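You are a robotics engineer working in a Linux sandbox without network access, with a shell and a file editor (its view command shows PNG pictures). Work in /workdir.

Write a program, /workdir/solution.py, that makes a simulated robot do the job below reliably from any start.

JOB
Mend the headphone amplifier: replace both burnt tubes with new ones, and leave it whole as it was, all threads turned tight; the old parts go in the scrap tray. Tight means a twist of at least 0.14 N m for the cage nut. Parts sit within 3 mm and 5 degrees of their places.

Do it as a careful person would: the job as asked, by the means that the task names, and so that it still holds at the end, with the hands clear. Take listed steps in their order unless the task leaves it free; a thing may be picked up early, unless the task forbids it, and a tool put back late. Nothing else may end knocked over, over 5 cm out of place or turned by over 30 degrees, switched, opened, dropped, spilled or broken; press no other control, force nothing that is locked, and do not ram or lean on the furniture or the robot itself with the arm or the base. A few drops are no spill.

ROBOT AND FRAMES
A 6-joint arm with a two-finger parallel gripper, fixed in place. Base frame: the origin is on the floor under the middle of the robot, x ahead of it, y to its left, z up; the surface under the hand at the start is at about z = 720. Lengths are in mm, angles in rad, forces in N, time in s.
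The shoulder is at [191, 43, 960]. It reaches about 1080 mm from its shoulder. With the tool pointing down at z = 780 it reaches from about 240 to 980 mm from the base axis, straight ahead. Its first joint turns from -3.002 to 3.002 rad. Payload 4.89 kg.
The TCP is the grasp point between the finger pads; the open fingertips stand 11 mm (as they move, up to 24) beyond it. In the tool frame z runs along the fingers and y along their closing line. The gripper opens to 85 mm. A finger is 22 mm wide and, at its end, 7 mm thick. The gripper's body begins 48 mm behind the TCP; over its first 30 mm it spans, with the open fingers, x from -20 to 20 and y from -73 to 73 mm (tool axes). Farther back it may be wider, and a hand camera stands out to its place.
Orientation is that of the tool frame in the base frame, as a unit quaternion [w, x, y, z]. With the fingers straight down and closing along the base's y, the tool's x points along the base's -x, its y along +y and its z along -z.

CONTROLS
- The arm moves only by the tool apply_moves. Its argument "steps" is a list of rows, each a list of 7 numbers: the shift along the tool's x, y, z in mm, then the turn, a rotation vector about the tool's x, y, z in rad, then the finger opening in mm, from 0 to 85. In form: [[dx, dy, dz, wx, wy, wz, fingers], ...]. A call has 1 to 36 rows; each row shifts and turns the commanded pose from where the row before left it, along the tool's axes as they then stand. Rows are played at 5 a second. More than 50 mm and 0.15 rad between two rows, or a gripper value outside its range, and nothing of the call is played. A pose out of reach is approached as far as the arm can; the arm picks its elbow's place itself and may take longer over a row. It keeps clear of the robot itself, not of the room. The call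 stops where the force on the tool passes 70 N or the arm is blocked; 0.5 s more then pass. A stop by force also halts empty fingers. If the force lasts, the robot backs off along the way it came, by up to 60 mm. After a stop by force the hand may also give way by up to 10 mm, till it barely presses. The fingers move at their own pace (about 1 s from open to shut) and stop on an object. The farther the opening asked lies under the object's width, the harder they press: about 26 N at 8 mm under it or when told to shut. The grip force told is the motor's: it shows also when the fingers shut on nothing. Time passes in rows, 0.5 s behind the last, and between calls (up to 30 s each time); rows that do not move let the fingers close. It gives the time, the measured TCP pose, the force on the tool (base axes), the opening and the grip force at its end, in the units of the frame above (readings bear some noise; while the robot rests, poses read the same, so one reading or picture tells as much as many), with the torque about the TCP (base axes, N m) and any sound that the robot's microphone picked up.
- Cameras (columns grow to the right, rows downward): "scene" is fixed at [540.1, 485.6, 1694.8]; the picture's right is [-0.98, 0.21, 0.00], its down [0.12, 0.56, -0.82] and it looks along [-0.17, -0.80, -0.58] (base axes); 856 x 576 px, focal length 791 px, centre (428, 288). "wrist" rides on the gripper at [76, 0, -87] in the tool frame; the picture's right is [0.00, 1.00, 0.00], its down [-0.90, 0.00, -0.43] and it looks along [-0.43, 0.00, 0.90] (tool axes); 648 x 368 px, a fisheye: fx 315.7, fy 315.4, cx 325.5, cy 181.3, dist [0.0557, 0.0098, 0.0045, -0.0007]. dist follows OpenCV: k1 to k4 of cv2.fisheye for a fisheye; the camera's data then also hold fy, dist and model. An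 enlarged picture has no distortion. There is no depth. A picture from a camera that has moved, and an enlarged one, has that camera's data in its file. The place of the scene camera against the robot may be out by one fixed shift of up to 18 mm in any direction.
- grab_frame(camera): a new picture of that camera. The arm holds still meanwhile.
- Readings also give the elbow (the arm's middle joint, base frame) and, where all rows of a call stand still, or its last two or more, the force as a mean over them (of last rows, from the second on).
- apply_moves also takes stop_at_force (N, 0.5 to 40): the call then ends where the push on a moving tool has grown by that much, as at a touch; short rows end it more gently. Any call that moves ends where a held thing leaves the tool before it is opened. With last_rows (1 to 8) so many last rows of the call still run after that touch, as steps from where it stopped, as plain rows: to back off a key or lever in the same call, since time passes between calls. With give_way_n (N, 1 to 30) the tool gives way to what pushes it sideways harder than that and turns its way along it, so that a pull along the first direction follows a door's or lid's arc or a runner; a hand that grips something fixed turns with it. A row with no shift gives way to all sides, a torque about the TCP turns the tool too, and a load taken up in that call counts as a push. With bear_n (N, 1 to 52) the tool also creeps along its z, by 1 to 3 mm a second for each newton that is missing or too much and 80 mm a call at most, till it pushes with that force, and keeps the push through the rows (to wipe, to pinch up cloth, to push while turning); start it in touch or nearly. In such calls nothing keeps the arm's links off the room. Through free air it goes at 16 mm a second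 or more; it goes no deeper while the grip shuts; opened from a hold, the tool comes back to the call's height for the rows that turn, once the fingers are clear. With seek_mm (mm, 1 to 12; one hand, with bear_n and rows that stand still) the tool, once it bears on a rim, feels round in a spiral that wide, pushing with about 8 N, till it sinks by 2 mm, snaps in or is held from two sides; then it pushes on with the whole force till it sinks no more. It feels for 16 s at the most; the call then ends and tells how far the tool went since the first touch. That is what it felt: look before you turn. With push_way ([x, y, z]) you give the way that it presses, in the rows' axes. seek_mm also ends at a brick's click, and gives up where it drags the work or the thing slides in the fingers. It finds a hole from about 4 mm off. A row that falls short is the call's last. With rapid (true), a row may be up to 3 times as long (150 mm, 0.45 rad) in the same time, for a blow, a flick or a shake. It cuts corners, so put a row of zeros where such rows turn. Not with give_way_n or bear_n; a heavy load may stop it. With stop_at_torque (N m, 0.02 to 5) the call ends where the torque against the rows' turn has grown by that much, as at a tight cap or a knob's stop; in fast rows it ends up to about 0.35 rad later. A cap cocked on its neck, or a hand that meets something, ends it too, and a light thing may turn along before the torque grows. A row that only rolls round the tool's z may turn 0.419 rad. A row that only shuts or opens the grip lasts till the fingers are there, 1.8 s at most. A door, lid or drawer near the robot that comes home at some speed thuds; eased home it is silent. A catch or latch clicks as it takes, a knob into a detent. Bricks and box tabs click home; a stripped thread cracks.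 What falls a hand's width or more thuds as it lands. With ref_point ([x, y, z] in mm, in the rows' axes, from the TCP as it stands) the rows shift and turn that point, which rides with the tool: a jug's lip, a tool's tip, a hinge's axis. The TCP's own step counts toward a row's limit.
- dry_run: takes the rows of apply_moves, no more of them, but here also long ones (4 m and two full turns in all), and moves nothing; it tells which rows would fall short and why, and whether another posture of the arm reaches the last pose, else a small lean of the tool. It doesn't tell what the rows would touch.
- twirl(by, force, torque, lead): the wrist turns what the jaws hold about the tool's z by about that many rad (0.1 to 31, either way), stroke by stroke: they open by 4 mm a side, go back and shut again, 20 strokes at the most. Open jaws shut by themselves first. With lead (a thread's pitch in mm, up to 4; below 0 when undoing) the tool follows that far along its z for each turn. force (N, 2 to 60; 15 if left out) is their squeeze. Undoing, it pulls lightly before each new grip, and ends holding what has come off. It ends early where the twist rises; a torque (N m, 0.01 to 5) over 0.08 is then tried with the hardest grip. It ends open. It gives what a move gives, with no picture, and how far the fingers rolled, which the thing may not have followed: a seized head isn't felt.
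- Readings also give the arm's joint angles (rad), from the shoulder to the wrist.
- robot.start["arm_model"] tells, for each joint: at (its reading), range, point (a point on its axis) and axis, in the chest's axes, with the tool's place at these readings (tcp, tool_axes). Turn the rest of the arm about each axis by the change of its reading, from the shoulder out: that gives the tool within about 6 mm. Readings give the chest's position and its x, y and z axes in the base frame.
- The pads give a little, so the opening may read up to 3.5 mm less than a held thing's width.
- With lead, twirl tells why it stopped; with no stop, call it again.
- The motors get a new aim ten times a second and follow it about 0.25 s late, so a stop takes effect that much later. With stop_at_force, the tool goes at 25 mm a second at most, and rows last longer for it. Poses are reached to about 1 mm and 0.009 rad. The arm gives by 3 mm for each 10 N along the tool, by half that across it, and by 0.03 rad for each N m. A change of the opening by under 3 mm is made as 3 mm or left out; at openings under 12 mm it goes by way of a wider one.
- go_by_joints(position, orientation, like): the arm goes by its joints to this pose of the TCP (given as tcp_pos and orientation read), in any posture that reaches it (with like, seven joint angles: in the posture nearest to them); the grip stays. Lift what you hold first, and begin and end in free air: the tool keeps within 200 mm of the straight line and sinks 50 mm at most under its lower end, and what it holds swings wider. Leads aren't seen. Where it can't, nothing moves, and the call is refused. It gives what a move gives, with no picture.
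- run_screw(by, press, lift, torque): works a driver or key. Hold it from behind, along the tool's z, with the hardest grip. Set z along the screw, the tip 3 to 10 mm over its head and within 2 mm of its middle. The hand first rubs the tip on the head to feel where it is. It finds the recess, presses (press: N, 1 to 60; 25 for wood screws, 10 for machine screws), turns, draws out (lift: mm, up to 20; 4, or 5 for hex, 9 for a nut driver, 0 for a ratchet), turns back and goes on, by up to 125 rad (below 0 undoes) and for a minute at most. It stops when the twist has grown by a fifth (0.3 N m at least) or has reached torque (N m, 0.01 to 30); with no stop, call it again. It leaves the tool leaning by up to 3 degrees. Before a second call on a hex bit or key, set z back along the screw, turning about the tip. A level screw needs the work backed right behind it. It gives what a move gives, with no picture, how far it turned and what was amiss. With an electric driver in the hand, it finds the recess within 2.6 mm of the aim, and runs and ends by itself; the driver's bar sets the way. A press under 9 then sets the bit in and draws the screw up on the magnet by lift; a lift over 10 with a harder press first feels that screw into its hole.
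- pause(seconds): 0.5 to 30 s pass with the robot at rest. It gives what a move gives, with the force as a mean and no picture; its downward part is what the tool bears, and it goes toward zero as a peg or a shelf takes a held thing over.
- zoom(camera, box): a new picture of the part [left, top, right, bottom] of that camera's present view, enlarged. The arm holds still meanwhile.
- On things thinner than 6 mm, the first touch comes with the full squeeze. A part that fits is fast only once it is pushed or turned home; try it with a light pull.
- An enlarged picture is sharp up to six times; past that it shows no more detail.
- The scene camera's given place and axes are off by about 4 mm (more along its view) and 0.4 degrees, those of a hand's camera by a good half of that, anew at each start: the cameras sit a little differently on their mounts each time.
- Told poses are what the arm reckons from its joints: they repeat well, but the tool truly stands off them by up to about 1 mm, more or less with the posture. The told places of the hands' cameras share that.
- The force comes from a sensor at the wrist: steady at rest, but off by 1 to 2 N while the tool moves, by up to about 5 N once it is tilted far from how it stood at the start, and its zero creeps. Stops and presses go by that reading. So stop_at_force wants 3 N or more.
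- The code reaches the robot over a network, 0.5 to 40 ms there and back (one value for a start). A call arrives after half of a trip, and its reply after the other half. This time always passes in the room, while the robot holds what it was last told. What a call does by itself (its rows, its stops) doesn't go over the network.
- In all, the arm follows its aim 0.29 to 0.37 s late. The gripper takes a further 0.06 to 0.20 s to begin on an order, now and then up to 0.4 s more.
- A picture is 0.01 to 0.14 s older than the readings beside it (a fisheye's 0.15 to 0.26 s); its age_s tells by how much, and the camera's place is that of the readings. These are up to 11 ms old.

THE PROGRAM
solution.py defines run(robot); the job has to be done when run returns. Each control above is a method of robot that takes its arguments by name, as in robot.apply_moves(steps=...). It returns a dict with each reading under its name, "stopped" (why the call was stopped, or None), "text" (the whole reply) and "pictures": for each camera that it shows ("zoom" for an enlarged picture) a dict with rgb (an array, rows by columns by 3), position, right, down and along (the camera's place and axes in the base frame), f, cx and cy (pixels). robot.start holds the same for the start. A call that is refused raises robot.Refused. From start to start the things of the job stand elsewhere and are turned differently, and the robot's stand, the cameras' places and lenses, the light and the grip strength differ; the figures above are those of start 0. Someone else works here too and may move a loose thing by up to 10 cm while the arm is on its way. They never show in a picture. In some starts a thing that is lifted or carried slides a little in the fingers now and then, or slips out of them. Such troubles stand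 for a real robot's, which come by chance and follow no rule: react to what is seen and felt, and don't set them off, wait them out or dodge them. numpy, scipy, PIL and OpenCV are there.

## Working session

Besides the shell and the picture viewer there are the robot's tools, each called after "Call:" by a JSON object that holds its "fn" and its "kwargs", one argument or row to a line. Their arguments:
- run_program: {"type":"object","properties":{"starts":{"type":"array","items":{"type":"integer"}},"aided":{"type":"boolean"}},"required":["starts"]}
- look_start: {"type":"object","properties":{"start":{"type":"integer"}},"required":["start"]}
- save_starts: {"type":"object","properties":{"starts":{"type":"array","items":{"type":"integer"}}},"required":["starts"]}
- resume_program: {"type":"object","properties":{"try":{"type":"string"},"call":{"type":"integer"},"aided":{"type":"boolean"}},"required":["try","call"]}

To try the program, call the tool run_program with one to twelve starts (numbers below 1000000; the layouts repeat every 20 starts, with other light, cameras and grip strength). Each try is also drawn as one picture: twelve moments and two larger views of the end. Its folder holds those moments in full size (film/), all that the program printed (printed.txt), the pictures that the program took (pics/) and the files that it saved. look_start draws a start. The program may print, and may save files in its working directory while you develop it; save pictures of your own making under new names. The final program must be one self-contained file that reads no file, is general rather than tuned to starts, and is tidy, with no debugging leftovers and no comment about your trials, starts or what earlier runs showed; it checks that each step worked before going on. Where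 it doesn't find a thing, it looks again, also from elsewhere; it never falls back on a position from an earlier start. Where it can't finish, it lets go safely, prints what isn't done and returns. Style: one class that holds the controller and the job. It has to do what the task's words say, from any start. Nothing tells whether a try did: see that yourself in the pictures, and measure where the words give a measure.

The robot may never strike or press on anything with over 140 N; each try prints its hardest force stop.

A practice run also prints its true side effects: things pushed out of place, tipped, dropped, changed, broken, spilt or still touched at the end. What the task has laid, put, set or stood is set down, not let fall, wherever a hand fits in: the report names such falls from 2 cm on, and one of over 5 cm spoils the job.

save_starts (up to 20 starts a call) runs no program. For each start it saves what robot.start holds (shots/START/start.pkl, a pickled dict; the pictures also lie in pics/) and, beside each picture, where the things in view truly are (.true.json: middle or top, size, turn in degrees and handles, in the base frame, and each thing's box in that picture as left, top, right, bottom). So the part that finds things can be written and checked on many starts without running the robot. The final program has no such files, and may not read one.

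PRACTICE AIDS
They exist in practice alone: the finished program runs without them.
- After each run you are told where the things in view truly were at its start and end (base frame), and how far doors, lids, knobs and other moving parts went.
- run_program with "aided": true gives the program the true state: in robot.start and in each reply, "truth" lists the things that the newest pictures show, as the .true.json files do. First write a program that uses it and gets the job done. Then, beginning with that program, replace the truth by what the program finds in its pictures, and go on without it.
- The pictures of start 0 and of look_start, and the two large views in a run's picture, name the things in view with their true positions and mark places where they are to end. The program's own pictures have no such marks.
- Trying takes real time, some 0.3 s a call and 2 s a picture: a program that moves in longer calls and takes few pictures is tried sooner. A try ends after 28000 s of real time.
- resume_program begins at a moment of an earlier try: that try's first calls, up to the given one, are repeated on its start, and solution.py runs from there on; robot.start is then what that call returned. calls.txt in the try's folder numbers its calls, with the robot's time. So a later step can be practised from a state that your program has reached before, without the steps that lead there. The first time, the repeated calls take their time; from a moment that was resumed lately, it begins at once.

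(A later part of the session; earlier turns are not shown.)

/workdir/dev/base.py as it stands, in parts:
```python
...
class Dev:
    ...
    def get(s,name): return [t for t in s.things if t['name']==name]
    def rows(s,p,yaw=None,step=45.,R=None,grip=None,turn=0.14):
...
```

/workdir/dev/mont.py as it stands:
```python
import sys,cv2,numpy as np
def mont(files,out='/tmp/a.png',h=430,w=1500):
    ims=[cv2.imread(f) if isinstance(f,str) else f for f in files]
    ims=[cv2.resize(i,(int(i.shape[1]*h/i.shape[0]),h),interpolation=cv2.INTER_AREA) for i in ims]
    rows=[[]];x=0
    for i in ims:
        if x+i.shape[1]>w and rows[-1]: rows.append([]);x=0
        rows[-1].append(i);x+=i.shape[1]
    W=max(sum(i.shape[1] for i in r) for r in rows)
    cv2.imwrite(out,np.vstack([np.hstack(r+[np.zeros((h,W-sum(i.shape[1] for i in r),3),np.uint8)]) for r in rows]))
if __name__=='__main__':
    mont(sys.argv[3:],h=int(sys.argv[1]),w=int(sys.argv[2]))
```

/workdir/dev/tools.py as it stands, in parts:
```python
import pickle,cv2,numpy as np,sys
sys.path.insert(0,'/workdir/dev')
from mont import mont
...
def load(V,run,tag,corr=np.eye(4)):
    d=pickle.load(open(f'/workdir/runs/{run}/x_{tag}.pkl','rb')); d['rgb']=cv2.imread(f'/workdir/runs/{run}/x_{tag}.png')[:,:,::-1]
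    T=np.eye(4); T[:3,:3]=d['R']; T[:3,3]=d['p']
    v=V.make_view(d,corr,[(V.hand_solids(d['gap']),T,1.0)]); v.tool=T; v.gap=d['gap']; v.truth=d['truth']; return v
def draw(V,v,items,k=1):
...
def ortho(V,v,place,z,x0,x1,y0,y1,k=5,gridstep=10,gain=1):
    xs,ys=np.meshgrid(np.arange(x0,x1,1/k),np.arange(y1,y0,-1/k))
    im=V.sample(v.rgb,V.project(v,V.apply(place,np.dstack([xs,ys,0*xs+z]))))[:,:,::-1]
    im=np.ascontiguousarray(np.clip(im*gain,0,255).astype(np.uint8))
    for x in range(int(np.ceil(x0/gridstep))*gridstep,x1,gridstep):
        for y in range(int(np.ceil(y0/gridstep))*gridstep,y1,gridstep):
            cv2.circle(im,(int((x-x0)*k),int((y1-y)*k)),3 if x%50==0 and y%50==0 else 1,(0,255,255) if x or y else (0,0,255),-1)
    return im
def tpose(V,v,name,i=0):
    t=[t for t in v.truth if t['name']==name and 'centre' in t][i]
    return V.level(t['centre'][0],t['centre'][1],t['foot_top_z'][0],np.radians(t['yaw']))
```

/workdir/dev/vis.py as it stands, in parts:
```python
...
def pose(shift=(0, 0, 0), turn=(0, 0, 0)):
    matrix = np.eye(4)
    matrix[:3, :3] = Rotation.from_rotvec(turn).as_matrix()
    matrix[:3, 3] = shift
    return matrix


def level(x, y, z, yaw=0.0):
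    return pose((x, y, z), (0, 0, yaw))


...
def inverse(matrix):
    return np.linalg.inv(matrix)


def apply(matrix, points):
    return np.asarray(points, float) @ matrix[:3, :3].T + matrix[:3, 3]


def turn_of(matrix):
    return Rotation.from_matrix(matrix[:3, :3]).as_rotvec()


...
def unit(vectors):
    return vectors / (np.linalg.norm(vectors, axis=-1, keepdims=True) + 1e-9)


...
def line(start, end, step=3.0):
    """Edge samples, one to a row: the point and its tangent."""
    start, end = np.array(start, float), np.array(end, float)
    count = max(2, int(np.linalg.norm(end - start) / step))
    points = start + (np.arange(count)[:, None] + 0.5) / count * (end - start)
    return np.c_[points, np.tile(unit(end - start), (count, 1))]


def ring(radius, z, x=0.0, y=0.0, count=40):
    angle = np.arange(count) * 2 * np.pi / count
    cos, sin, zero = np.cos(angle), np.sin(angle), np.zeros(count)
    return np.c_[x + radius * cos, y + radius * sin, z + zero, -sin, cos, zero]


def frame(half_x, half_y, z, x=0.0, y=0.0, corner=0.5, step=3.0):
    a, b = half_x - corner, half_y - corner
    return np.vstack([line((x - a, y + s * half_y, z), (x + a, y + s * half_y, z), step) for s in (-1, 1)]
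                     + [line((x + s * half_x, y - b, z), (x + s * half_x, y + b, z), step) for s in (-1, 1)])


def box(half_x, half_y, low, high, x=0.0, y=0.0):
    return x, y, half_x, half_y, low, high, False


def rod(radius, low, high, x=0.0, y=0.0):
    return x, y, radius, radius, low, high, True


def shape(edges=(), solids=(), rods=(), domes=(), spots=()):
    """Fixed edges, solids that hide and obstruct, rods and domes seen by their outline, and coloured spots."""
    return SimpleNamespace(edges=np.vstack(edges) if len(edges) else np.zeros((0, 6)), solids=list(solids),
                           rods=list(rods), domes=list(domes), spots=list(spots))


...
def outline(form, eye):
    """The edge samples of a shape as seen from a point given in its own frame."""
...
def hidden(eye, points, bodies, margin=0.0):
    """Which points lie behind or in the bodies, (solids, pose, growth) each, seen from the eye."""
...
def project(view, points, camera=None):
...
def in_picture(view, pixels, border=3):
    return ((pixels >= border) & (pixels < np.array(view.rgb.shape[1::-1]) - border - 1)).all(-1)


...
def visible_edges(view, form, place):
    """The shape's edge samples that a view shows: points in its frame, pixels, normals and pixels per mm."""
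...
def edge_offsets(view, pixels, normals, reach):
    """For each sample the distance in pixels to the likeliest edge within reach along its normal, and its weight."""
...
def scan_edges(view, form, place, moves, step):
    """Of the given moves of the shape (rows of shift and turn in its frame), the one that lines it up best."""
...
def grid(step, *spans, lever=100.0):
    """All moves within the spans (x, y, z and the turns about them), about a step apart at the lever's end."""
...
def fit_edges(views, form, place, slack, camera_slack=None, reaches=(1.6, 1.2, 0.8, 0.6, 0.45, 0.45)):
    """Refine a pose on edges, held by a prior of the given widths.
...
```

View /tmp/a.png

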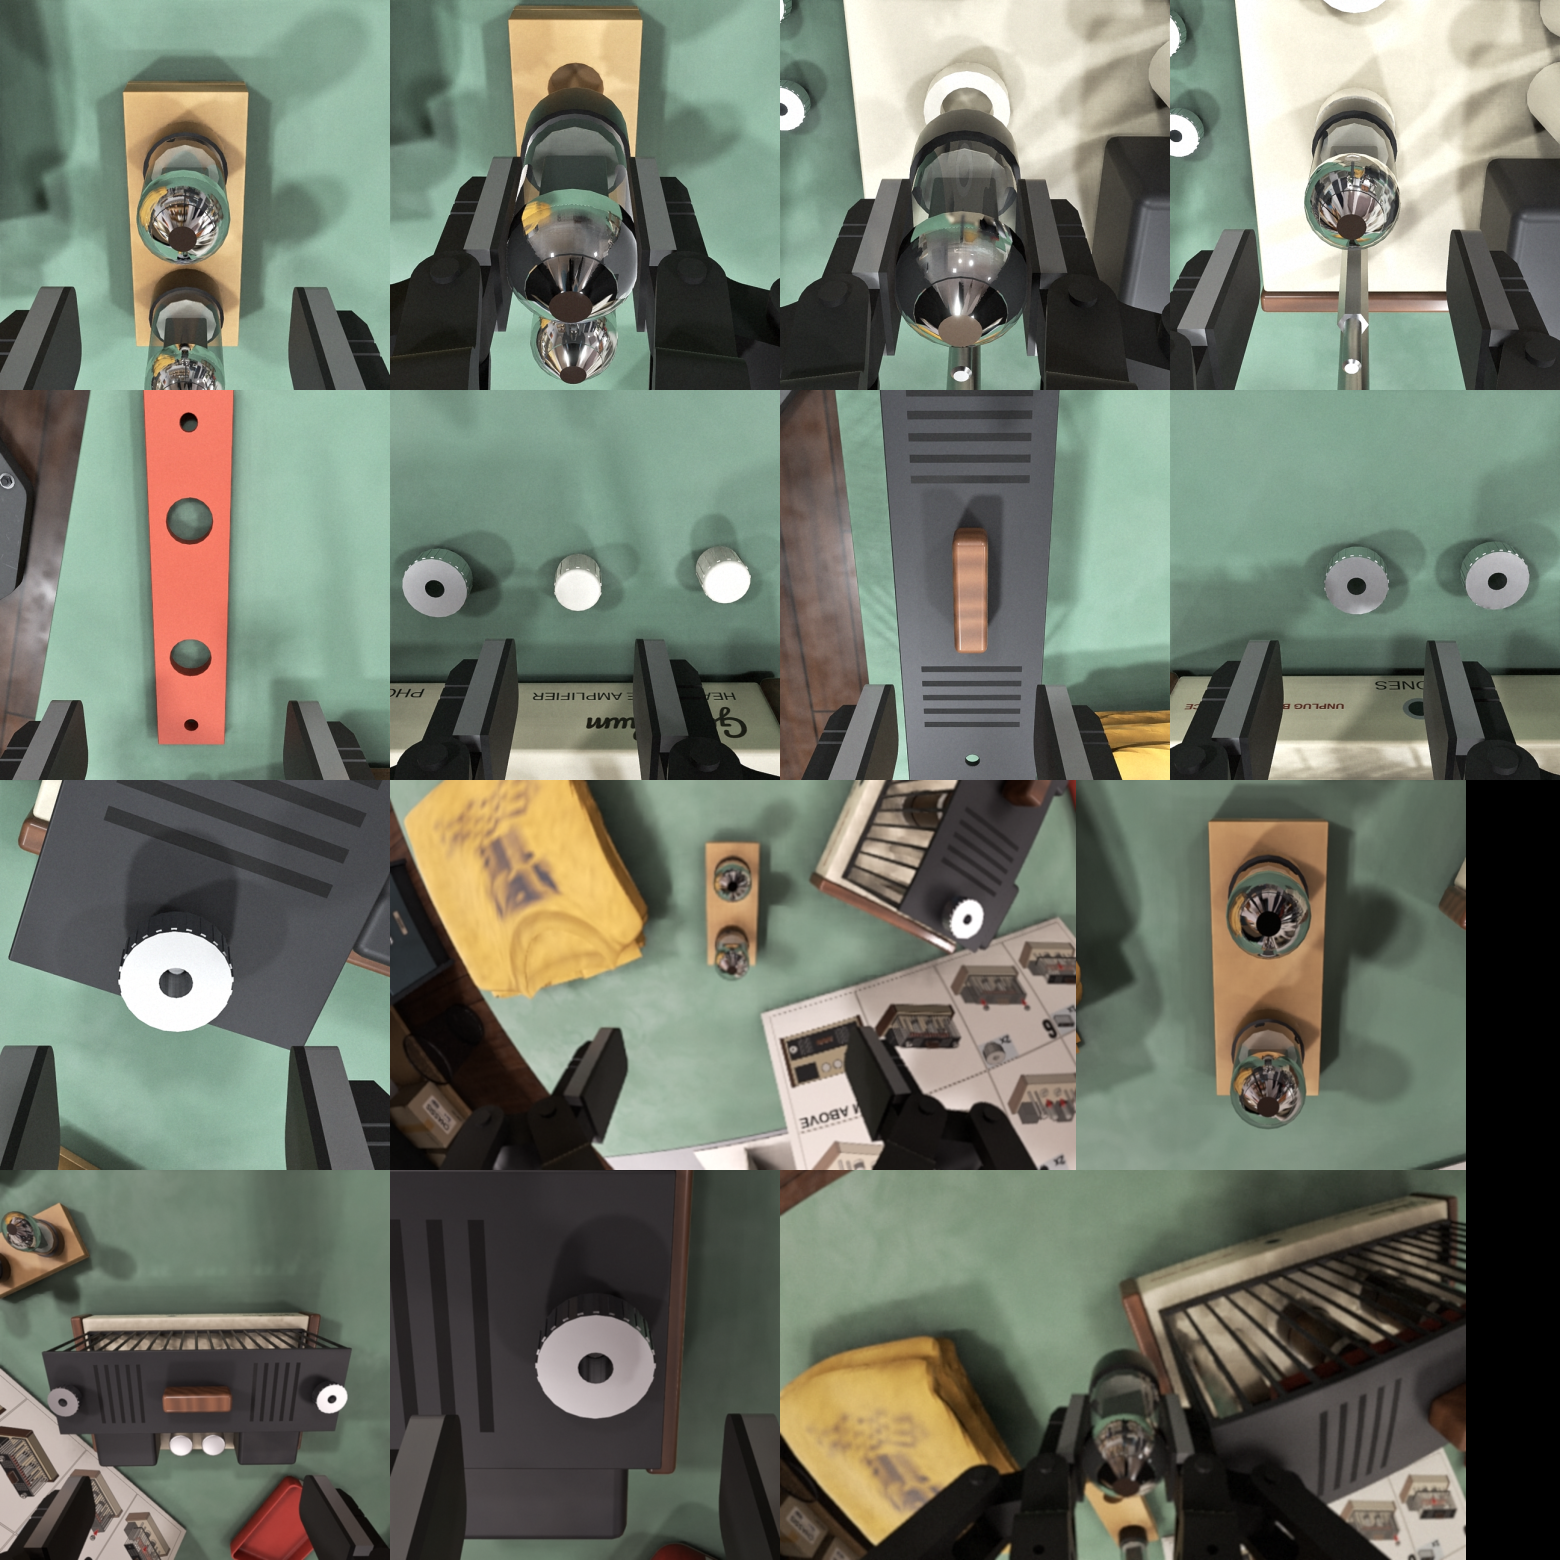

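```bash
cd /workdir; for s in 10 15; do grep -E "REL|MOVED" runs/008_start$s/log.txt | cut -c1-110 | awk '{k=$5 $6 $7 $8 $9; if(k!=p) print; p=k}' | head -40; echo; done; grep -c . runs/007_start19/calls.txt; sed -n 1,12p runs/007_start19/calls.txt | cut -c1-200; tail -3 runs/007_start19/calls.txt | cut -c1-200
```

```text
REL 0 grip 16.5 [-0.  1. 23.] 0 28.5 None None
REL 0 0 17.3 [-1.  1. 24.] 0 28.5 None None
REL 0 1 18.3 [-1.  1. 27.] 0 28.5 None None
REL 0 2 19.6 [-0.  1. 27.] 0 28.5 None None
REL 0 3 20.6 [-0.  1. 26.] 0 28.5 None None
REL 0 4 21.6 [-1.  1. 27.] 0 28.5 None None
REL 0 5 22.8 [-0.  1. 31.] 0 28.5 None None
REL 0 6 24.1 [-1.  1. 31.] 0 28.5 None None
REL 0 7 25.1 [-0.  1. 31.] 0 28.5 None None
REL 1 grip 38.7 [-1.  0. 23.] 0 28.5 None None
REL 1 0 39.5 [-1.  1. 24.] 1 28.5 None None
REL 1 1 40.5 [-1.  1. 23.] 0 28.5 None None
REL 1 2 41.7 [-1.  0. 23.] 1 28.5 None None
REL 1 3 42.8 [-1.  1. 23.] 1 28.5 None None
REL 1 5 45.0 [-1.  0. 23.] 0 28.5 None None
REL 1 6 46.2 [-1.  1. 24.] 0 28.5 None None
REL 1 7 47.3 [-0.  0. 23.] 1 28.5 None None
REL 2 grip 61.2 [-1.  0. 23.] 1 28.8 None None
REL 2 0 62.0 [-1.  0. 32.] 1 28.5 None None
REL 2 2 64.3 [-1.  0. 31.] 1 28.5 None None
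REL 2 3 65.3 [-1.  1. 31.] 1 28.5 None None
REL 2 4 66.3 [-1.  1. 32.] 1 28.5 None None
REL 3 grip 84.0 [-0.  0. 23.] 1 28.5 None None
REL 3 0 84.8 [ 0.  1. 23.] 1 28.5 None None
REL 3 1 85.8 [-1.  1. 23.] 1 28.5 None None
REL 3 2 87.2 [ 0.  1. 23.] 1 28.5 None None
REL 3 3 88.2 [-1.  1. 23.] 1 28.5 None None
REL 3 4 89.2 [-0.  0. 23.] 1 28.5 None None
REL 3 5 90.4 [ 0.  0. 23.] 1 28.5 None None
REL 3 6 91.7 [-1.  1. 23.] 1 28.5 None None
REL 3 7 92.7 [-0.  1. 24.] 1 28.5 None None

REL 0 grip 16.5 [ 1. -1. 23.] 0 28.8 None None
REL 0 0 17.4 [ 1. -0. 23.] 0 28.8 None None
REL 0 1 18.4 [ 1.  0. 23.] 0 28.8 None None
REL 0 2 19.6 [ 1. -0. 23.] 0 28.8 None None
REL 0 4 21.7 [ 1.  0. 24.] 0 28.8 None None
REL 0 5 22.9 [ 1. -0. 23.] 0 28.8 None None
REL 0 6 24.1 [ 1.  0. 23.] 0 28.8 None None
REL 0 7 25.1 [ 1. -0. 23.] 0 28.8 None None
REL 1 grip 39.1 [ 0. -0. 23.] 0 28.8 None None
REL 1 0 40.0 [ 0. -0. 27.] 0 28.8 None None
REL 1 1 41.0 [ 1. -0. 32.] 1 28.3 None None
REL 1 2 42.3 [-0. -1. 32.] 1 28.3 None None
REL 1 3 43.3 [ 0. -0. 32.] 1 28.3 None None
REL 1 4 44.4 [ 0. -1. 32.] 1 28.3 None None
REL 1 5 45.6 [ 0. -0. 32.] 1 28.3 None None
REL 1 6 46.8 [-0. -1. 32.] 1 28.3 None None
REL 1 7 47.8 [ 0. -1. 32.] 1 28.3 None None
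REL 2 grip 62.0 [-0.  0. 23.] 0 28.3 None None
REL 2 0 62.9 [-0.  0. 23.] 1 28.3 None None
REL 2 1 63.9 [ 0.  0. 23.] 0 28.3 None None
REL 2 2 65.1 [ 0. -0. 26.] 0 28.3 None None
REL 2 5 68.4 [-0. -1. 26.] 0 28.3 None None
REL 2 6 69.6 [-0. -0. 26.] 0 28.3 None None
REL 3 grip 85.4 [ 1. -1. 23.] 0 28.3 None None
REL 3 0 86.2 [ 0. -1. 24.] 0 28.3 None None
REL 3 1 87.2 [ 0. -1. 23.] 0 28.3 None None
REL 3 2 88.4 [ 1. -0. 23.] 0 28.3 None None
REL 3 3 89.5 [ 0. -0. 23.] 0 28.3 None None
REL 3 4 90.5 [ 1. -0. 23.] 0 28.3 None None
REL 3 7 94.0 [ 1.  0. 24.] 0 28.3 None None

432
1 2.5 s apply_moves
2 3.3 s apply_moves
3 4.2 s apply_moves
4 5.0 s apply_moves
5 6.5 s apply_moves
6 14.2 s apply_moves
7 15.1 s apply_moves
8 23.8 s apply_moves
9 24.7 s apply_moves
10 33.2 s apply_moves
11 34.1 s apply_moves
12 42.8 s apply_moves
430 776.8 s apply_moves
431 776.8 s zoom
432 778.1 s apply_moves
```

```bash
cd /workdir; cat > dev/dims.py <<'E'
import sys; sys.path.insert(0,'/workdir/dev')
from tools import *; import vis as V
from vis import *
def fit_dims(cases,fn,theta,tw,slack,reaches=(3,2,1.5,1,.8,.6,.45,.45,.45)):
    """cases: list of [views, place]; own pose + mount per case, shared theta"""
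    names=list(theta); th=np.array([theta[k] for k in names],float); th0=th.copy()
    tw=np.array([tw.get(k,2.) for k in names])
    sl=np.maximum(np.array(slack,float),1e-6); m=len(sl); n=len(th)
    S=np.zeros((len(cases),m)); nud=np.array([.05]*3+[.0005]*3+[.05]*3+[.0005]*3)[:m]
    F=lambda t:fn(**dict(zip(names,t)))
    def up(P,s): return P@pose(s[:3],s[3:6]), (pose(s[6:9],s[9:]) if m>6 else np.eye(4))
    for reach in reaches:
        f0=F(th); fs=[F(th+1e-3*np.eye(n)[i]) for i in range(n)]
        J=[];O=[];W=[];L=[]
        for c,(views,P) in enumerate(cases):
            now,M=up(P,S[c])
            for v in views:
                cam=v.camera@M; eye=cam[:3,3]; e=apply(inverse(now),eye); E=outline(f0,e); pts=apply(now,E[:,:3]); px=project(v,pts,cam)
                al=project(v,pts+.1*E[:,3:]@now[:3,:3].T,cam)-px; sc=v.focal[0]/np.linalg.norm(pts-eye,axis=1)
                k=in_picture(v,px)&(np.linalg.norm(al,axis=1)>.025*sc)&~hidden(eye,pts,[(f0.solids,now,-.35)]+v.bodies)
                if k.sum()<5: continue
                N=unit(al[k])[:,::-1]*[1,-1]; lim=np.maximum(reach*sc[k],1.2+reach); off,w=edge_offsets(v,px[k],N,lim)
                j=np.zeros((k.sum(),n+m*len(cases)))
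                for i in range(n):
                    E2=outline(fs[i],e)
                    if len(E2)==len(E): j[:,i]=((project(v,apply(now,E2[k,:3]),cam)-px[k])*N).sum(1)/1e-3
                for i in range(m):
                    p2,M2=up(P,S[c]+nud*np.eye(m)[i]); j[:,n+c*m+i]=((project(v,apply(p2,E[k,:3]),v.camera@M2)-px[k])*N).sum(1)/nud[i]
                J.append(j);O.append(off);W.append(w);L.append(lim)
        J,O,W,L=map(np.concatenate,(J,O,W,L)); wid=np.r_[tw,np.tile(sl,len(cases))]; st=np.r_[th-th0,S.ravel()]; ch=np.zeros(len(wid))
        for _ in range(5):
            miss=abs(O-J@ch)/L; t=W*np.maximum(1-miss**2,0)**2/(1+(3*miss)**2)/(.7*L)**2
            H=(J.T*t)@J+np.diag(wid**-2.); ch=np.linalg.solve(H,(J.T*t)@O-st/wid**2)
        th+=ch[:n]; S+=ch[n:].reshape(S.shape)
    sd=np.sqrt(np.diag(np.linalg.inv(H)))[:n]
    print('share %.2f'%np.mean(W*(miss<.65)),' '.join(f'{k}={a:.2f}({b:.2f})' for k,a,b in zip(names,th,sd)))
    return F(th),[up(P,s) for (v,P),s in zip(cases,S)]
def show(form,cases,res,pick,h=500,w=1600,k=1):
    ims=[]
    for c,i in pick:
        v=cases[c][0][i]; v2=SimpleNamespace(**{**vars(v),'camera':v.camera@res[c][1]}); ims.append(draw(V,v2,[(form,res[c][0])],k))
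    mont(ims,h=h,w=w)
E
cat > /tmp/t2.py <<'E'
import sys; sys.path.insert(0,'/workdir/dev')
from dims import *
def fn(hx,hy,zt,nr,hr,sw,sl,s0,sp,cx,cy,cz,cr,dy,dz,dx):
    ed=[frame(hx,hy,zt)]+[ring(r,125,x) for x in(-99,99) for r in (nr,hr)]
    ed+=[line((s*(s0+sp*i)+e*sw,-sl+1,zt),(s*(s0+sp*i)+e*sw,sl-1,zt),5) for s in(-1,1) for i in range(5) for e in(-1,1)]
    ed+=[ring(cr,cz,s*cx,cy) for s in(-1,1)]
    ed+=[line((-115,dy,dz),(115,dy,dz))]
    return shape(ed,[rod(nr,110,125,x) for x in(-99,99)]+[box(24,7,110,132),box(hx,hy,zt-2,zt)])
cases=[]
for s in (0,2,3,4,7,11):
    vs=[load(V,f'006_start{s}',t) for t in('c1','c2','c3','n1','n2')]
    form=shape([frame(114,34,110)]+[ring(r,125,x) for x in(-99,99) for r in (10.6,3.2)],[rod(10.6,110,125,x) for x in(-99,99)]+[box(22,7,110,132)])
    P=tpose(V,vs[0],'tube cage')
    P1=scan_edges(vs[0],form,P,grid(1.5,8,8,0,0,0,.03),1.5)
    P2,q,M=fit_edges(vs,form,P1,[5,5,.3,.002,.002,.03],[3,3,3,.005,.005,.005],reaches=(6,5,4,3,2,1.5,1,.8,.6,.45,.45))
    for v in vs: v.camera=v.camera@M
    cases.append([vs,P2])
th=dict(hx=113.5,hy=33.7,zt=110,nr=10.6,hr=3.2,sw=1.5,sl=24,s0=44,sp=8,cx=14,cy=90,cz=40,cr=11,dy=-48,dz=0,dx=0)
form,res=fit_dims(cases,fn,th,dict(cx=1e-5,cy=1e-5,cz=1e-5,cr=1e-5),[2,2,.3,.002,.002,.01,2,2,2,.004,.004,.004],reaches=(1.5,1.2,1,.8,.6,.45,.45))
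for (vs,P),(p,M) in zip(cases,res): print((inverse(vs[0].tool)@vs[0].camera@M)[:3,3],(inverse(tpose(V,vs[0],'tube cage'))@p)[:3,3])
show(form,cases,res,[(4,0),(4,1),(4,2),(4,3),(2,0),(2,4)],h=530)
E
python3 /tmp/t2.py
```

```text
share 0.71 hx=114.06(0.03) hy=34.00(0.01) zt=109.82(0.04) nr=11.12(0.02) hr=3.18(0.01) sw=1.52(0.01) sl=24.00(2.00) s0=44.06(0.02) sp=8.01(0.01) cx=14.00(0.00) cy=90.00(0.00) cz=40.00(0.00) cr=11.00(0.00) dy=-48.95(0.06) dz=2.56(0.36) dx=0.00(2.00)
[ 74.66  -2.16 -87.64] [ 0.14  0.45 -0.02]
[ 75.66  -3.7  -87.25] [ 0.71  0.8  -0.04]
[ 77.26  -1.57 -87.47] [ 0.4   0.15 -0.01]
[ 72.23   0.28 -84.89] [-1.16  0.25  0.01]
[ 73.72   3.27 -85.2 ] [ 1.22  0.78 -0.02]
[ 75.53   3.02 -85.12] [-1.61 -1.38 -0.  ]
```

View /tmp/a.png

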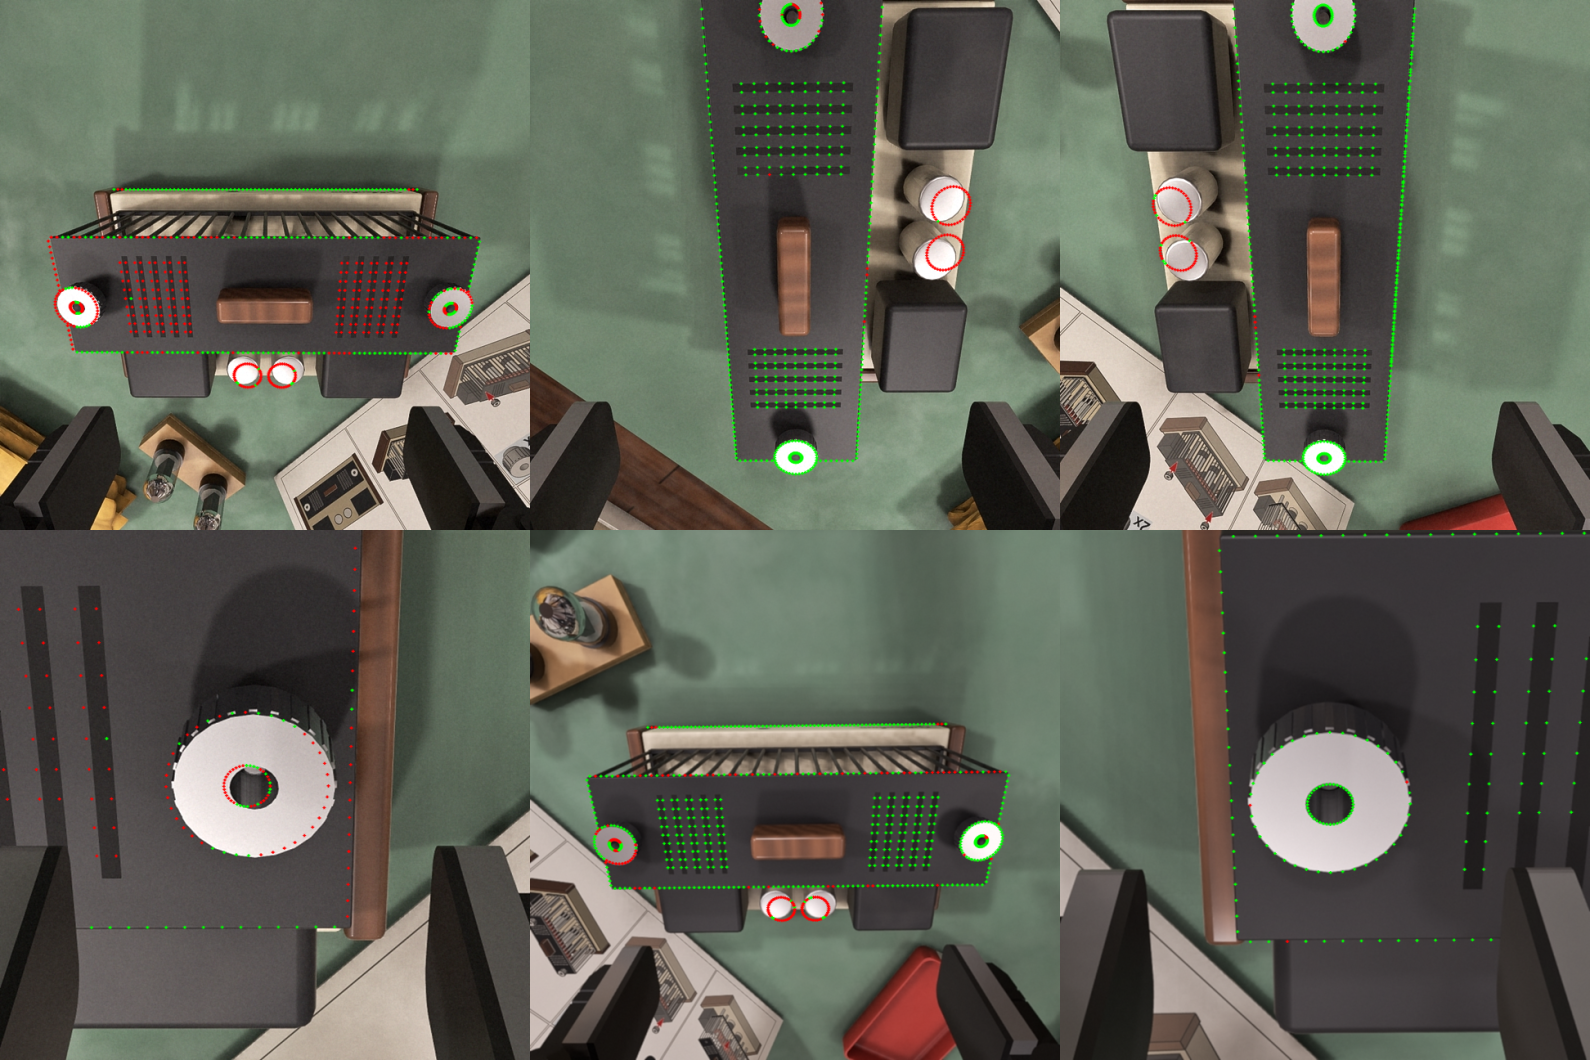

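```bash
cd /workdir; cat > /tmp/t3.py <<'E'
import sys; sys.path.insert(0,'/workdir/dev')
from dims import *
from scipy.optimize import least_squares
ed=[frame(114,34,110)]+[ring(r,125,x) for x in(-99,99) for r in (11.1,3.2)]
ed+=[line((s*(44+8*i)+e*1.5,-23,110),(s*(44+8*i)+e*1.5,23,110),5) for s in(-1,1) for i in range(5) for e in(-1,1)]
form=shape(ed,[rod(11.1,110,125,x) for x in(-99,99)]+[box(24,7,110,132),box(114,34,108,110)])
for s in (0,2,3,4,7,11):
    vs=[load(V,f'006_start{s}',t) for t in('c1','c2','c3','n1','n2')]
    P=tpose(V,vs[0],'tube cage')
    data=[]
    for v in vs:
        P1=scan_edges(v,form,P,grid(1.,8,8,2,0,0,.02),1.)
        P2,q,_=fit_edges([v],form,P1,[3,3,4,.01,.01,.02])
        p,px,n,sc=visible_edges(v,form,P2); data.append((p,px,n,sc))
        print(s,(inverse(P)@P2)[:3,3],np.degrees(turn_of(inverse(P)@P2)),'%.2f'%q)
    def res(x):
        Q=P@pose(x[:3],x[3:6]); M=pose(x[6:9],x[9:])
        return [((project(v,apply(Q,p),v.camera@M)-px)*n).sum(1)/sc for v,(p,px,n,sc) in zip(vs,data)]
    w=np.array([5,5,.5,.002,.002,.05,3,3,3,.005,.005,.005])
    r=least_squares(lambda x:np.r_[np.concatenate(res(x))/1.,x/w],np.zeros(12),x_scale=w)
    print('   joint',r.x[:3],np.degrees(r.x[3:6]),r.x[6:9],np.degrees(r.x[9:]),'rms',[round(float(np.sqrt((a**2).mean())),2) for a in res(r.x)])
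E
python3 /tmp/t3.py; grep -n "apply_moves" runs/006_start7/log.txt | cut -c1-150 | head -12; sed -n 1,40p dev/e4.py
```

```text
0 [-0.12  0.18 -1.48] [-0.07 -0.12 -0.07] 0.84
0 [-0.23  0.37 -1.35] [-0.28 -0.09 -0.31] 0.97
0 [ 0.48  0.5  -1.42] [-0.06  0.01  0.27] 1.00
0 [-0.7  -0.65 -1.5 ] [-0.27 -0.1  -0.25] 0.94
0 [ 1.85  0.07 -1.83] [-0.25 -0.16 -0.12] 0.94
   joint [ 0.18  0.66 -0.22] [-0.07 -0.07 -0.  ] [ 1.03  1.33 -1.01] [ 0.09 -0.28 -0.12] rms [0.12, 0.32, 0.27, 0.92, 1.06]
2 [-2.94  3.65 -0.2 ] [ 0.44  0.15 -0.44] 0.75
2 [ 2.91  3.28 -0.86] [-0.13 -0.36 -0.08] 0.97
2 [-1.57 -2.18 -0.99] [-0.09  0.33 -0.03] 0.98
2 [-2.07  1.71 -0.66] [-0.17 -0.19 -0.15] 0.95
2 [-2.36  2.06 -0.87] [-0.14  0.07  0.02] 0.94
   joint [ 0.43  0.89 -0.13] [-0.    0.04  0.03] [-2.24 -0.65 -1.02] [ 0.15 -0.14 -0.27] rms [0.39, 0.26, 0.27, 0.33, 0.17]
3 [ 1.06  2.79 -0.96] [-0.08 -0.28  0.66] 0.90
3 [ 2.64 -0.48 -0.51] [-0.32  0.12 -0.05] 0.96
3 [-2.23  0.6  -0.76] [0.21 0.17 0.57] 0.99
3 [-0.95  0.44 -0.32] [-0.3  -0.22 -0.24] 0.97
3 [ 0.93  2.09 -1.29] [-0.27 -0.24  0.25] 1.00
   joint [ 0.41  0.12 -0.12] [-0.08  0.    0.43] [-2.75 -1.05 -1.77] [0.2  0.65 0.22] rms [0.24, 0.43, 0.26, 0.79, 0.66]
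4 [-3.08 -0.7   1.44] [0.28 0.18 0.3 ] 0.88
4 [-2.83  2.25  2.48] [ 0.06 -0.06  0.35] 0.99
4 [ 0.58 -1.66  2.48] [-0.36  0.03  0.59] 0.97
4 [-2.55 -2.33  1.82] [-0.3   0.08  0.23] 0.98
4 [-0.93 -2.08  2.88] [-0.32  0.    0.37] 0.97
   joint [-1.04  0.42 -0.04] [-0.06 -0.03  0.52] [0.77 1.57 2.6 ] [ 0.22 -0.53 -0.32] rms [0.23, 0.19, 0.2, 0.48, 0.7]
7 [ 0.55 -1.28 -0.11] [-0.21  0.12  0.4 ] 0.84
7 [-1.14 -0.11  0.94] [0.01 0.15 0.42] 0.98
7 [3.2  1.08 0.56] [-0.28 -0.32  0.45] 0.98
7 [ 1.66 -1.1   0.63] [-0.31 -0.03  0.29] 0.97
7 [ 2.78 -1.26  0.37] [-0.41 -0.05  0.44] 0.96
   joint [ 1.03  0.62 -0.05] [-0.06 -0.18  0.24] [3.85 0.35 1.05] [-0.23 -0.79 -0.1 ] rms [0.36, 0.28, 0.26, 0.49, 0.43]
11 [-2.21 -1.08  1.29] [-0.15  0.4   0.06] 0.85
11 [-0.65  0.04  1.42] [ 0.05 -0.08 -0.66] 0.99
11 [-1.71 -1.88  2.12] [-0.45  0.34  0.44] 0.99
11 [-1.42 -1.22 -0.07] [-0.1   0.21 -0.3 ] 0.94
11 [-0.7  -1.49  1.71] [-0.26  0.18 -0.01] 0.97
   joint [-1.23 -0.9  -0.17] [-0.16  0.14  0.12] [0.91 1.08 1.51] [ 0.45 -0.3  -0.31] rms [0.23, 0.64, 0.52, 0.22, 0.42]
2:1 apply_moves t 2.0 p [359.8, 428.7, 1230.5] yaw 50.1 F [0.2, 0.1, 0.0] T [0.0, 0.04, 0.01] gap 85.1 0.0 j7 -0.175 |  
3:3 apply_moves t 5.6 p [559.5, 1.0, 1232.3] yaw -0.0 F [0.0, -0.1, -0.5] T [0.03, 0.01, 0.01] gap 85.1 0.1 j7 -0.265 |  
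4:5 apply_moves t 8.4 p [358.5, -429.1, 1228.4] yaw -50.2 F [0.3, 0.0, -0.2] T [0.02, 0.05, 0.01] gap 85.1 0.1 j7 -0.349 |  
5:7 apply_moves t 13.0 p [518.2, 211.9, 1229.0] yaw 22.4 F [0.2, -0.1, -0.5] T [0.02, 0.04, 0.02] gap 85.1 0.2 j7 -0.227 |  
6:9 apply_moves t 14.7 p [542.6, 223.1, 1009.3] yaw -0.6 F [-0.2, 0.0, 0.0] T [0.01, -0.01, 0.01] gap 85.1 0.1 j7 0.188 |  
7:11 apply_moves t 17.7 p [543.7, 222.8, 1010.3] yaw -91.1 F [0.5, -0.6, -0.2] T [0.08, 0.07, 0.02] gap 85.1 0.0 j7 1.766 |  
8:13 apply_moves t 20.8 p [544.3, 222.9, 1010.4] yaw -0.9 F [0.2, -0.4, -0.5] T [0.06, 0.04, 0.0] gap 85.1 0.1 j7 0.194 |  
9:14 apply_moves t 23.9 p [543.4, 222.5, 1010.3] yaw 89.4 F [0.1, -0.3, 0.1] T [0.05, 0.01, 0.0] gap 85.1 0.0 j7 -1.382 |  
10:16 apply_moves t 26.9 p [545.0, 322.1, 945.9] yaw -1.4 F [0.0, -0.7, -0.3] T [0.1, 0.0, 0.01] gap 40.0 0.1 j7 0.38 |  
11:18 apply_moves t 28.6 p [542.8, 124.3, 943.0] yaw -0.7 F [0.3, -0.5, 0.0] T [0.05, 0.05, 0.01] gap 40.0 0.0 j7 -0.01 |  
12:20 apply_moves t 30.7 p [790.1, 137.3, 961.5] yaw 42.1 F [0.6, -0.9, -0.3] T [0.1, 0.08, 0.01] gap 85.1 0.1 j7 -0.73 |  
13:23 apply_moves t 33.8 p [764.8, 115.5, 859.5] yaw 131.8 F [0.1, -0.2, -0.4] T [0.04, 0.03, 0.0] gap 85.1 0.0 j7 -2.328 |  
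import time
def run(robot):
    d=Dev(robot); t0=time.time(); log('real',t0)
    first=abs(d.p[0]-306)<1
    allt={}
    def keep():
        for t in d.things:
            if 'centre' in t and 'size' in t: allt[(t['name'],tuple(np.round(np.array(t['centre'])/3)))]=t
    keep()
    az0=np.arctan2(d.p[1],d.p[0])
    azs=np.radians([-50,0,50]) if az0<0 else np.radians([50,0,-50])
    for i,az in enumerate(azs):
        d.go(Rz(az)@[560,0,1230],az,step=50); d.snap(f'arc{i}'); keep()
    G=lambda n:[t for k,t in allt.items() if k[0]==n]
    amp=G('headphone amplifier')[-1]; nuts=[np.array(t['centre']) for t in G('cage nut')[-2:]]
    cage=(nuts[0]+nuts[1])/2
    ay=np.arctan2(*(nuts[1]-nuts[0])[[1,0]])
    if abs(wrap(ay-np.radians(amp['yaw'])))>1: ay=wrap(ay+np.pi)
    A=lambda x,y,z: np.array([cage[0],cage[1],0])+Rz(ay)@[x,y,z]
    az=np.arctan2(cage[1],cage[0])
    d.go(Rz(az)@[560,0,1230],az,step=50); d.snap('over'); keep()
    d.go(A(0,0,1010),ay+np.pi/2); d.snap('c1',[150,30,500,230]);
    d.go(A(0,0,1010),ay); d.snap('c2',[200,0,450,300]);
    d.go(A(0,0,1010),ay+np.pi/2);d.go(A(0,0,1010),ay+np.pi); d.snap('c3',[200,0,450,300]);
    d.go(A(-99,0,945),ay+np.pi/2,grip=40); d.zoomat('n1',A(-99,0,892),70)
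    d.go(A(99,0,945),ay+np.pi/2); d.zoomat('n2',A(99,0,892),70); keep()
    st=G('new tube')[-2:]; P=np.mean([t['centre'] for t in st],0); sy=np.radians(st[0]['yaw'])
    az=np.arctan2(P[1],P[0]); sy=az+wrap(2*(sy+np.pi/2-az))/2
    d.go([P[0],P[1],960],sy,grip=85); d.snap('st'); d.zoomat('stz',P,80); keep()
    d.go([*st[0]['centre'][:2],860],sy+np.pi/2); d.zoomat('stz2',st[0]['centre'],80)
    if first:
        d.go([P[0],P[1],960],sy)
        rng=np.random.default_rng(0); rec=[]; cp,cR=d.p.copy(),d.R.copy()
        for i in range(50):
            v=rng.normal(size=3)*[.4,1,3,10][i%4]*(1 if i<30 else 0.3)
            if i>=40: v=np.array([0,0,2.])
            d.call('apply_moves',show=False,steps=[[*map(float,v),0,0,0,85]]); rec.append((v,d.p,d.R,d.q))
        pickle.dump((cp,cR,rec,robot.start['arm_model']),open('dead.pkl','wb'))
    log('real',time.time()-t0)
```

```bash
cd /workdir
cat > /tmp/t4.py <<'E'
import sys; sys.path.insert(0,'/workdir/dev')
from dims import *
v=load(V,'007_start39','empty'); P=level(646.4,39.4,720,np.radians(-74.5))
a=ortho(V,v,P,47,-145,145,-70,130,k=5)
cv2.imwrite('/tmp/a.png',a)
E
python3 /tmp/t4.py
```

```text
(no output)
```

View /tmp/a.png

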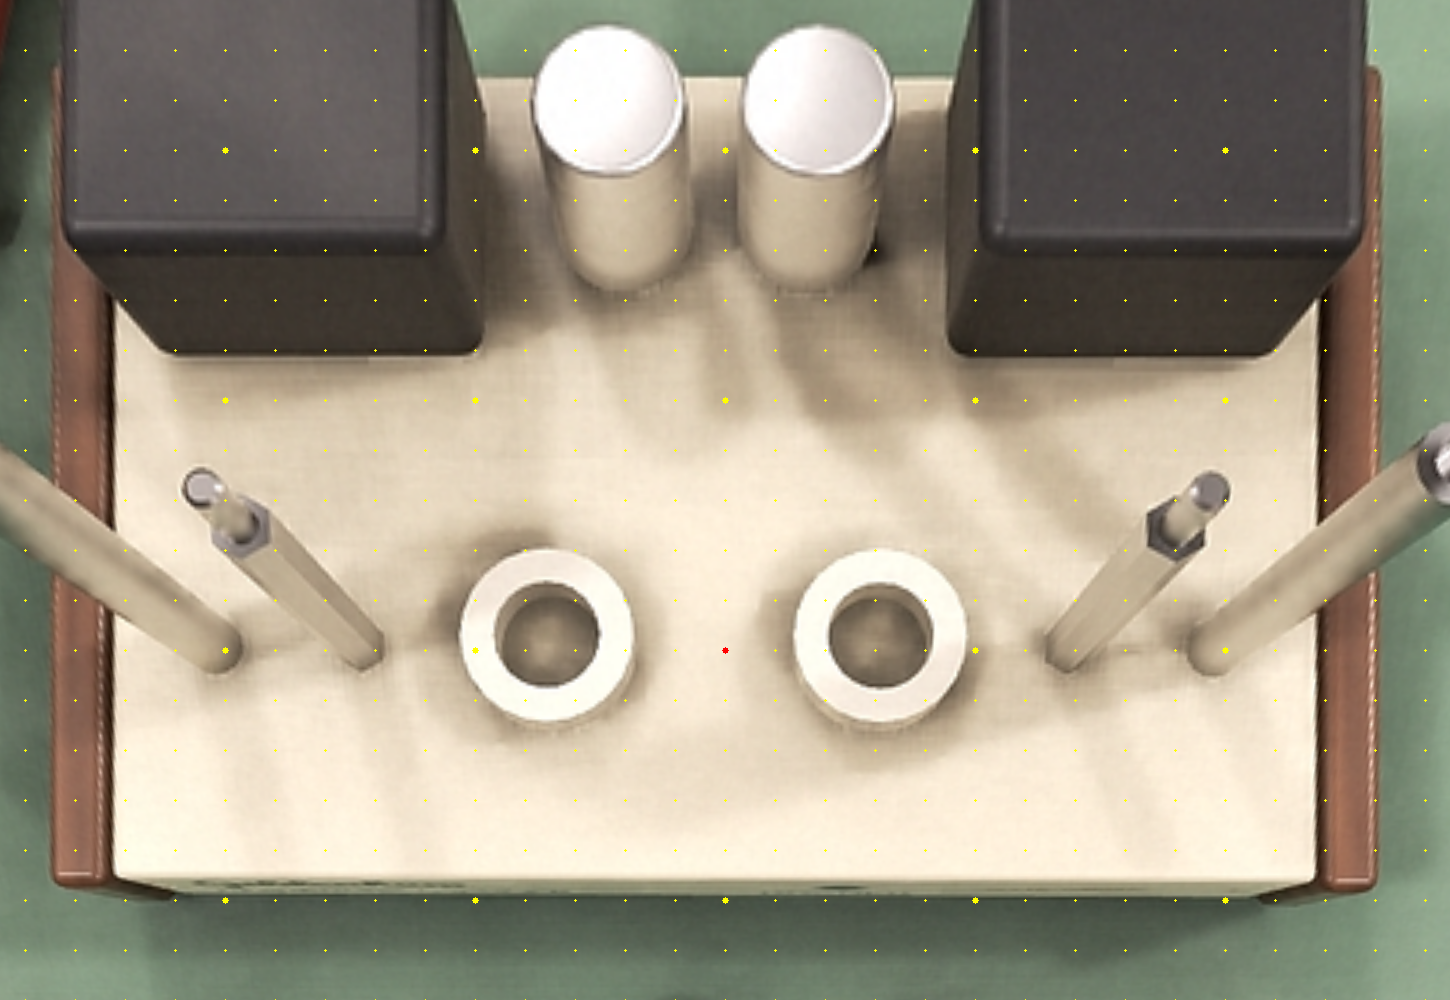

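```bash
cd /workdir; cat > /tmp/t5.py <<'E'
import sys; sys.path.insert(0,'/workdir/dev')
from dims import *
def fn(dx,dy0,dy1,dz,chx,chy0,chy1,chz,tx0,tx1,ty0,ty1,tz,cx,cy,cz,cr,so,si,sz,pr,pz,str_,stz,post,shz):
    ed=[line((-dx+4,dy1,dz),(dx-4,dy1,dz)),line((-dx+4,dy0,dz),(dx-4,dy0,dz))]
    sol=[box(dx,80,5,dz,y=34)]; rods=[]
    for s in(-1,1):
        ed+=[line((s*dx,-42,dz),(s*dx,110,dz)),line((s*chx,-42,chz),(s*chx,110,chz)),line((s*123,chy0,chz),(s*130,chy0,chz),2),line((s*123,chy1,chz),(s*130,chy1,chz),2)]
        ed+=[frame((tx1-tx0)/2,(ty1-ty0)/2,z,s*(tx0+tx1)/2,(ty0+ty1)/2,5,3.3) for z in(47,tz)]
        ed+=[ring(cr,cz,s*cx,cy),ring(so,sz,s*32),ring(si,sz,s*32),ring(pr,pz,s*70,count=16),ring(str_,stz,s*99,count=16),ring(post,shz,s*99,count=16)]
        sol+=[box((tx1-tx0)/2,(ty1-ty0)/2,47,tz,s*(tx0+tx1)/2,(ty0+ty1)/2),rod(cr,47,cz,s*cx,cy),rod(4.5,47,124,s*70),rod(3,124,pz,s*70),rod(post,47,shz,s*99),rod(3,shz,stz,s*99)]
    return shape(ed,sol)
th=dict(dx=120,dy0=-46,dy1=114,dz=47,chx=132,chy0=-48,chy1=116,chz=47,tx0=47,tx1=113,ty0=59,ty1=111,tz=92,cx=18,cy=84,cz=92,cr=12,so=17,si=10,sz=56,pr=2.5,pz=142,str_=2.2,stz=164,post=4.7,shz=152)
P=level(646.4,39.4,720,np.radians(-74.5)); f=fn(**th)
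tube=[rod(16,0,72),rod(10,72,80)]; ret=[box(82,17,0,8)]; cap=[rod(8,0,15)]
cases=[];names=[]
for s in (19,39,59,79):
  for t in ('empty','open','reton','burnton1','burntin1','newin20','newseat0','retin'):
    v=load(V,f'007_start{s}',t)
    for q in v.truth:
        so={'burnt tube':tube,'new tube':tube,'tube retainer':ret,'retainer cap':cap}.get(q['name'])
        if so: v.bodies.append((so,level(*q['centre'][:2],q['foot_top_z'][0],np.radians(q['yaw'])),3))
    P1=scan_edges(v,f,P,grid(1.2,6,6,2,0,0,.012),1.2)
    cases.append([[v],P1]); names.append(t)
form,res=fit_dims(cases,fn,th,dict(dz=.01,stz=1,tz=5,cz=6,shz=4,pz=3),[3,3,3,.004,.004,.01],reaches=(3,3,2,2,1.5,1.2,1,.8,.6,.45,.45))
show(form,cases,res,[(8+i,0) for i in (0,1,2,3,4,5)],h=530)
E
python3 /tmp/t5.py
```

```text
share 0.87 dx=119.45(0.10) dy0=-45.86(0.04) dy1=113.43(0.12) dz=47.00(0.01) chx=131.40(0.14) chy0=-48.22(0.12) chy1=116.00(2.00) chz=48.51(0.17) tx0=45.67(0.05) tx1=109.77(0.10) ty0=57.93(0.07) ty1=106.28(0.11) tz=96.51(0.15) cx=17.99(0.03) cy=83.64(0.09) cz=91.22(0.19) cr=12.71(0.02) so=16.52(0.03) si=10.10(0.03) sz=58.30(0.19) pr=2.81(0.02) pz=143.05(0.20) str_=1.89(0.03) stz=165.84(0.27) post=5.44(0.04) shz=154.86(0.28)
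```

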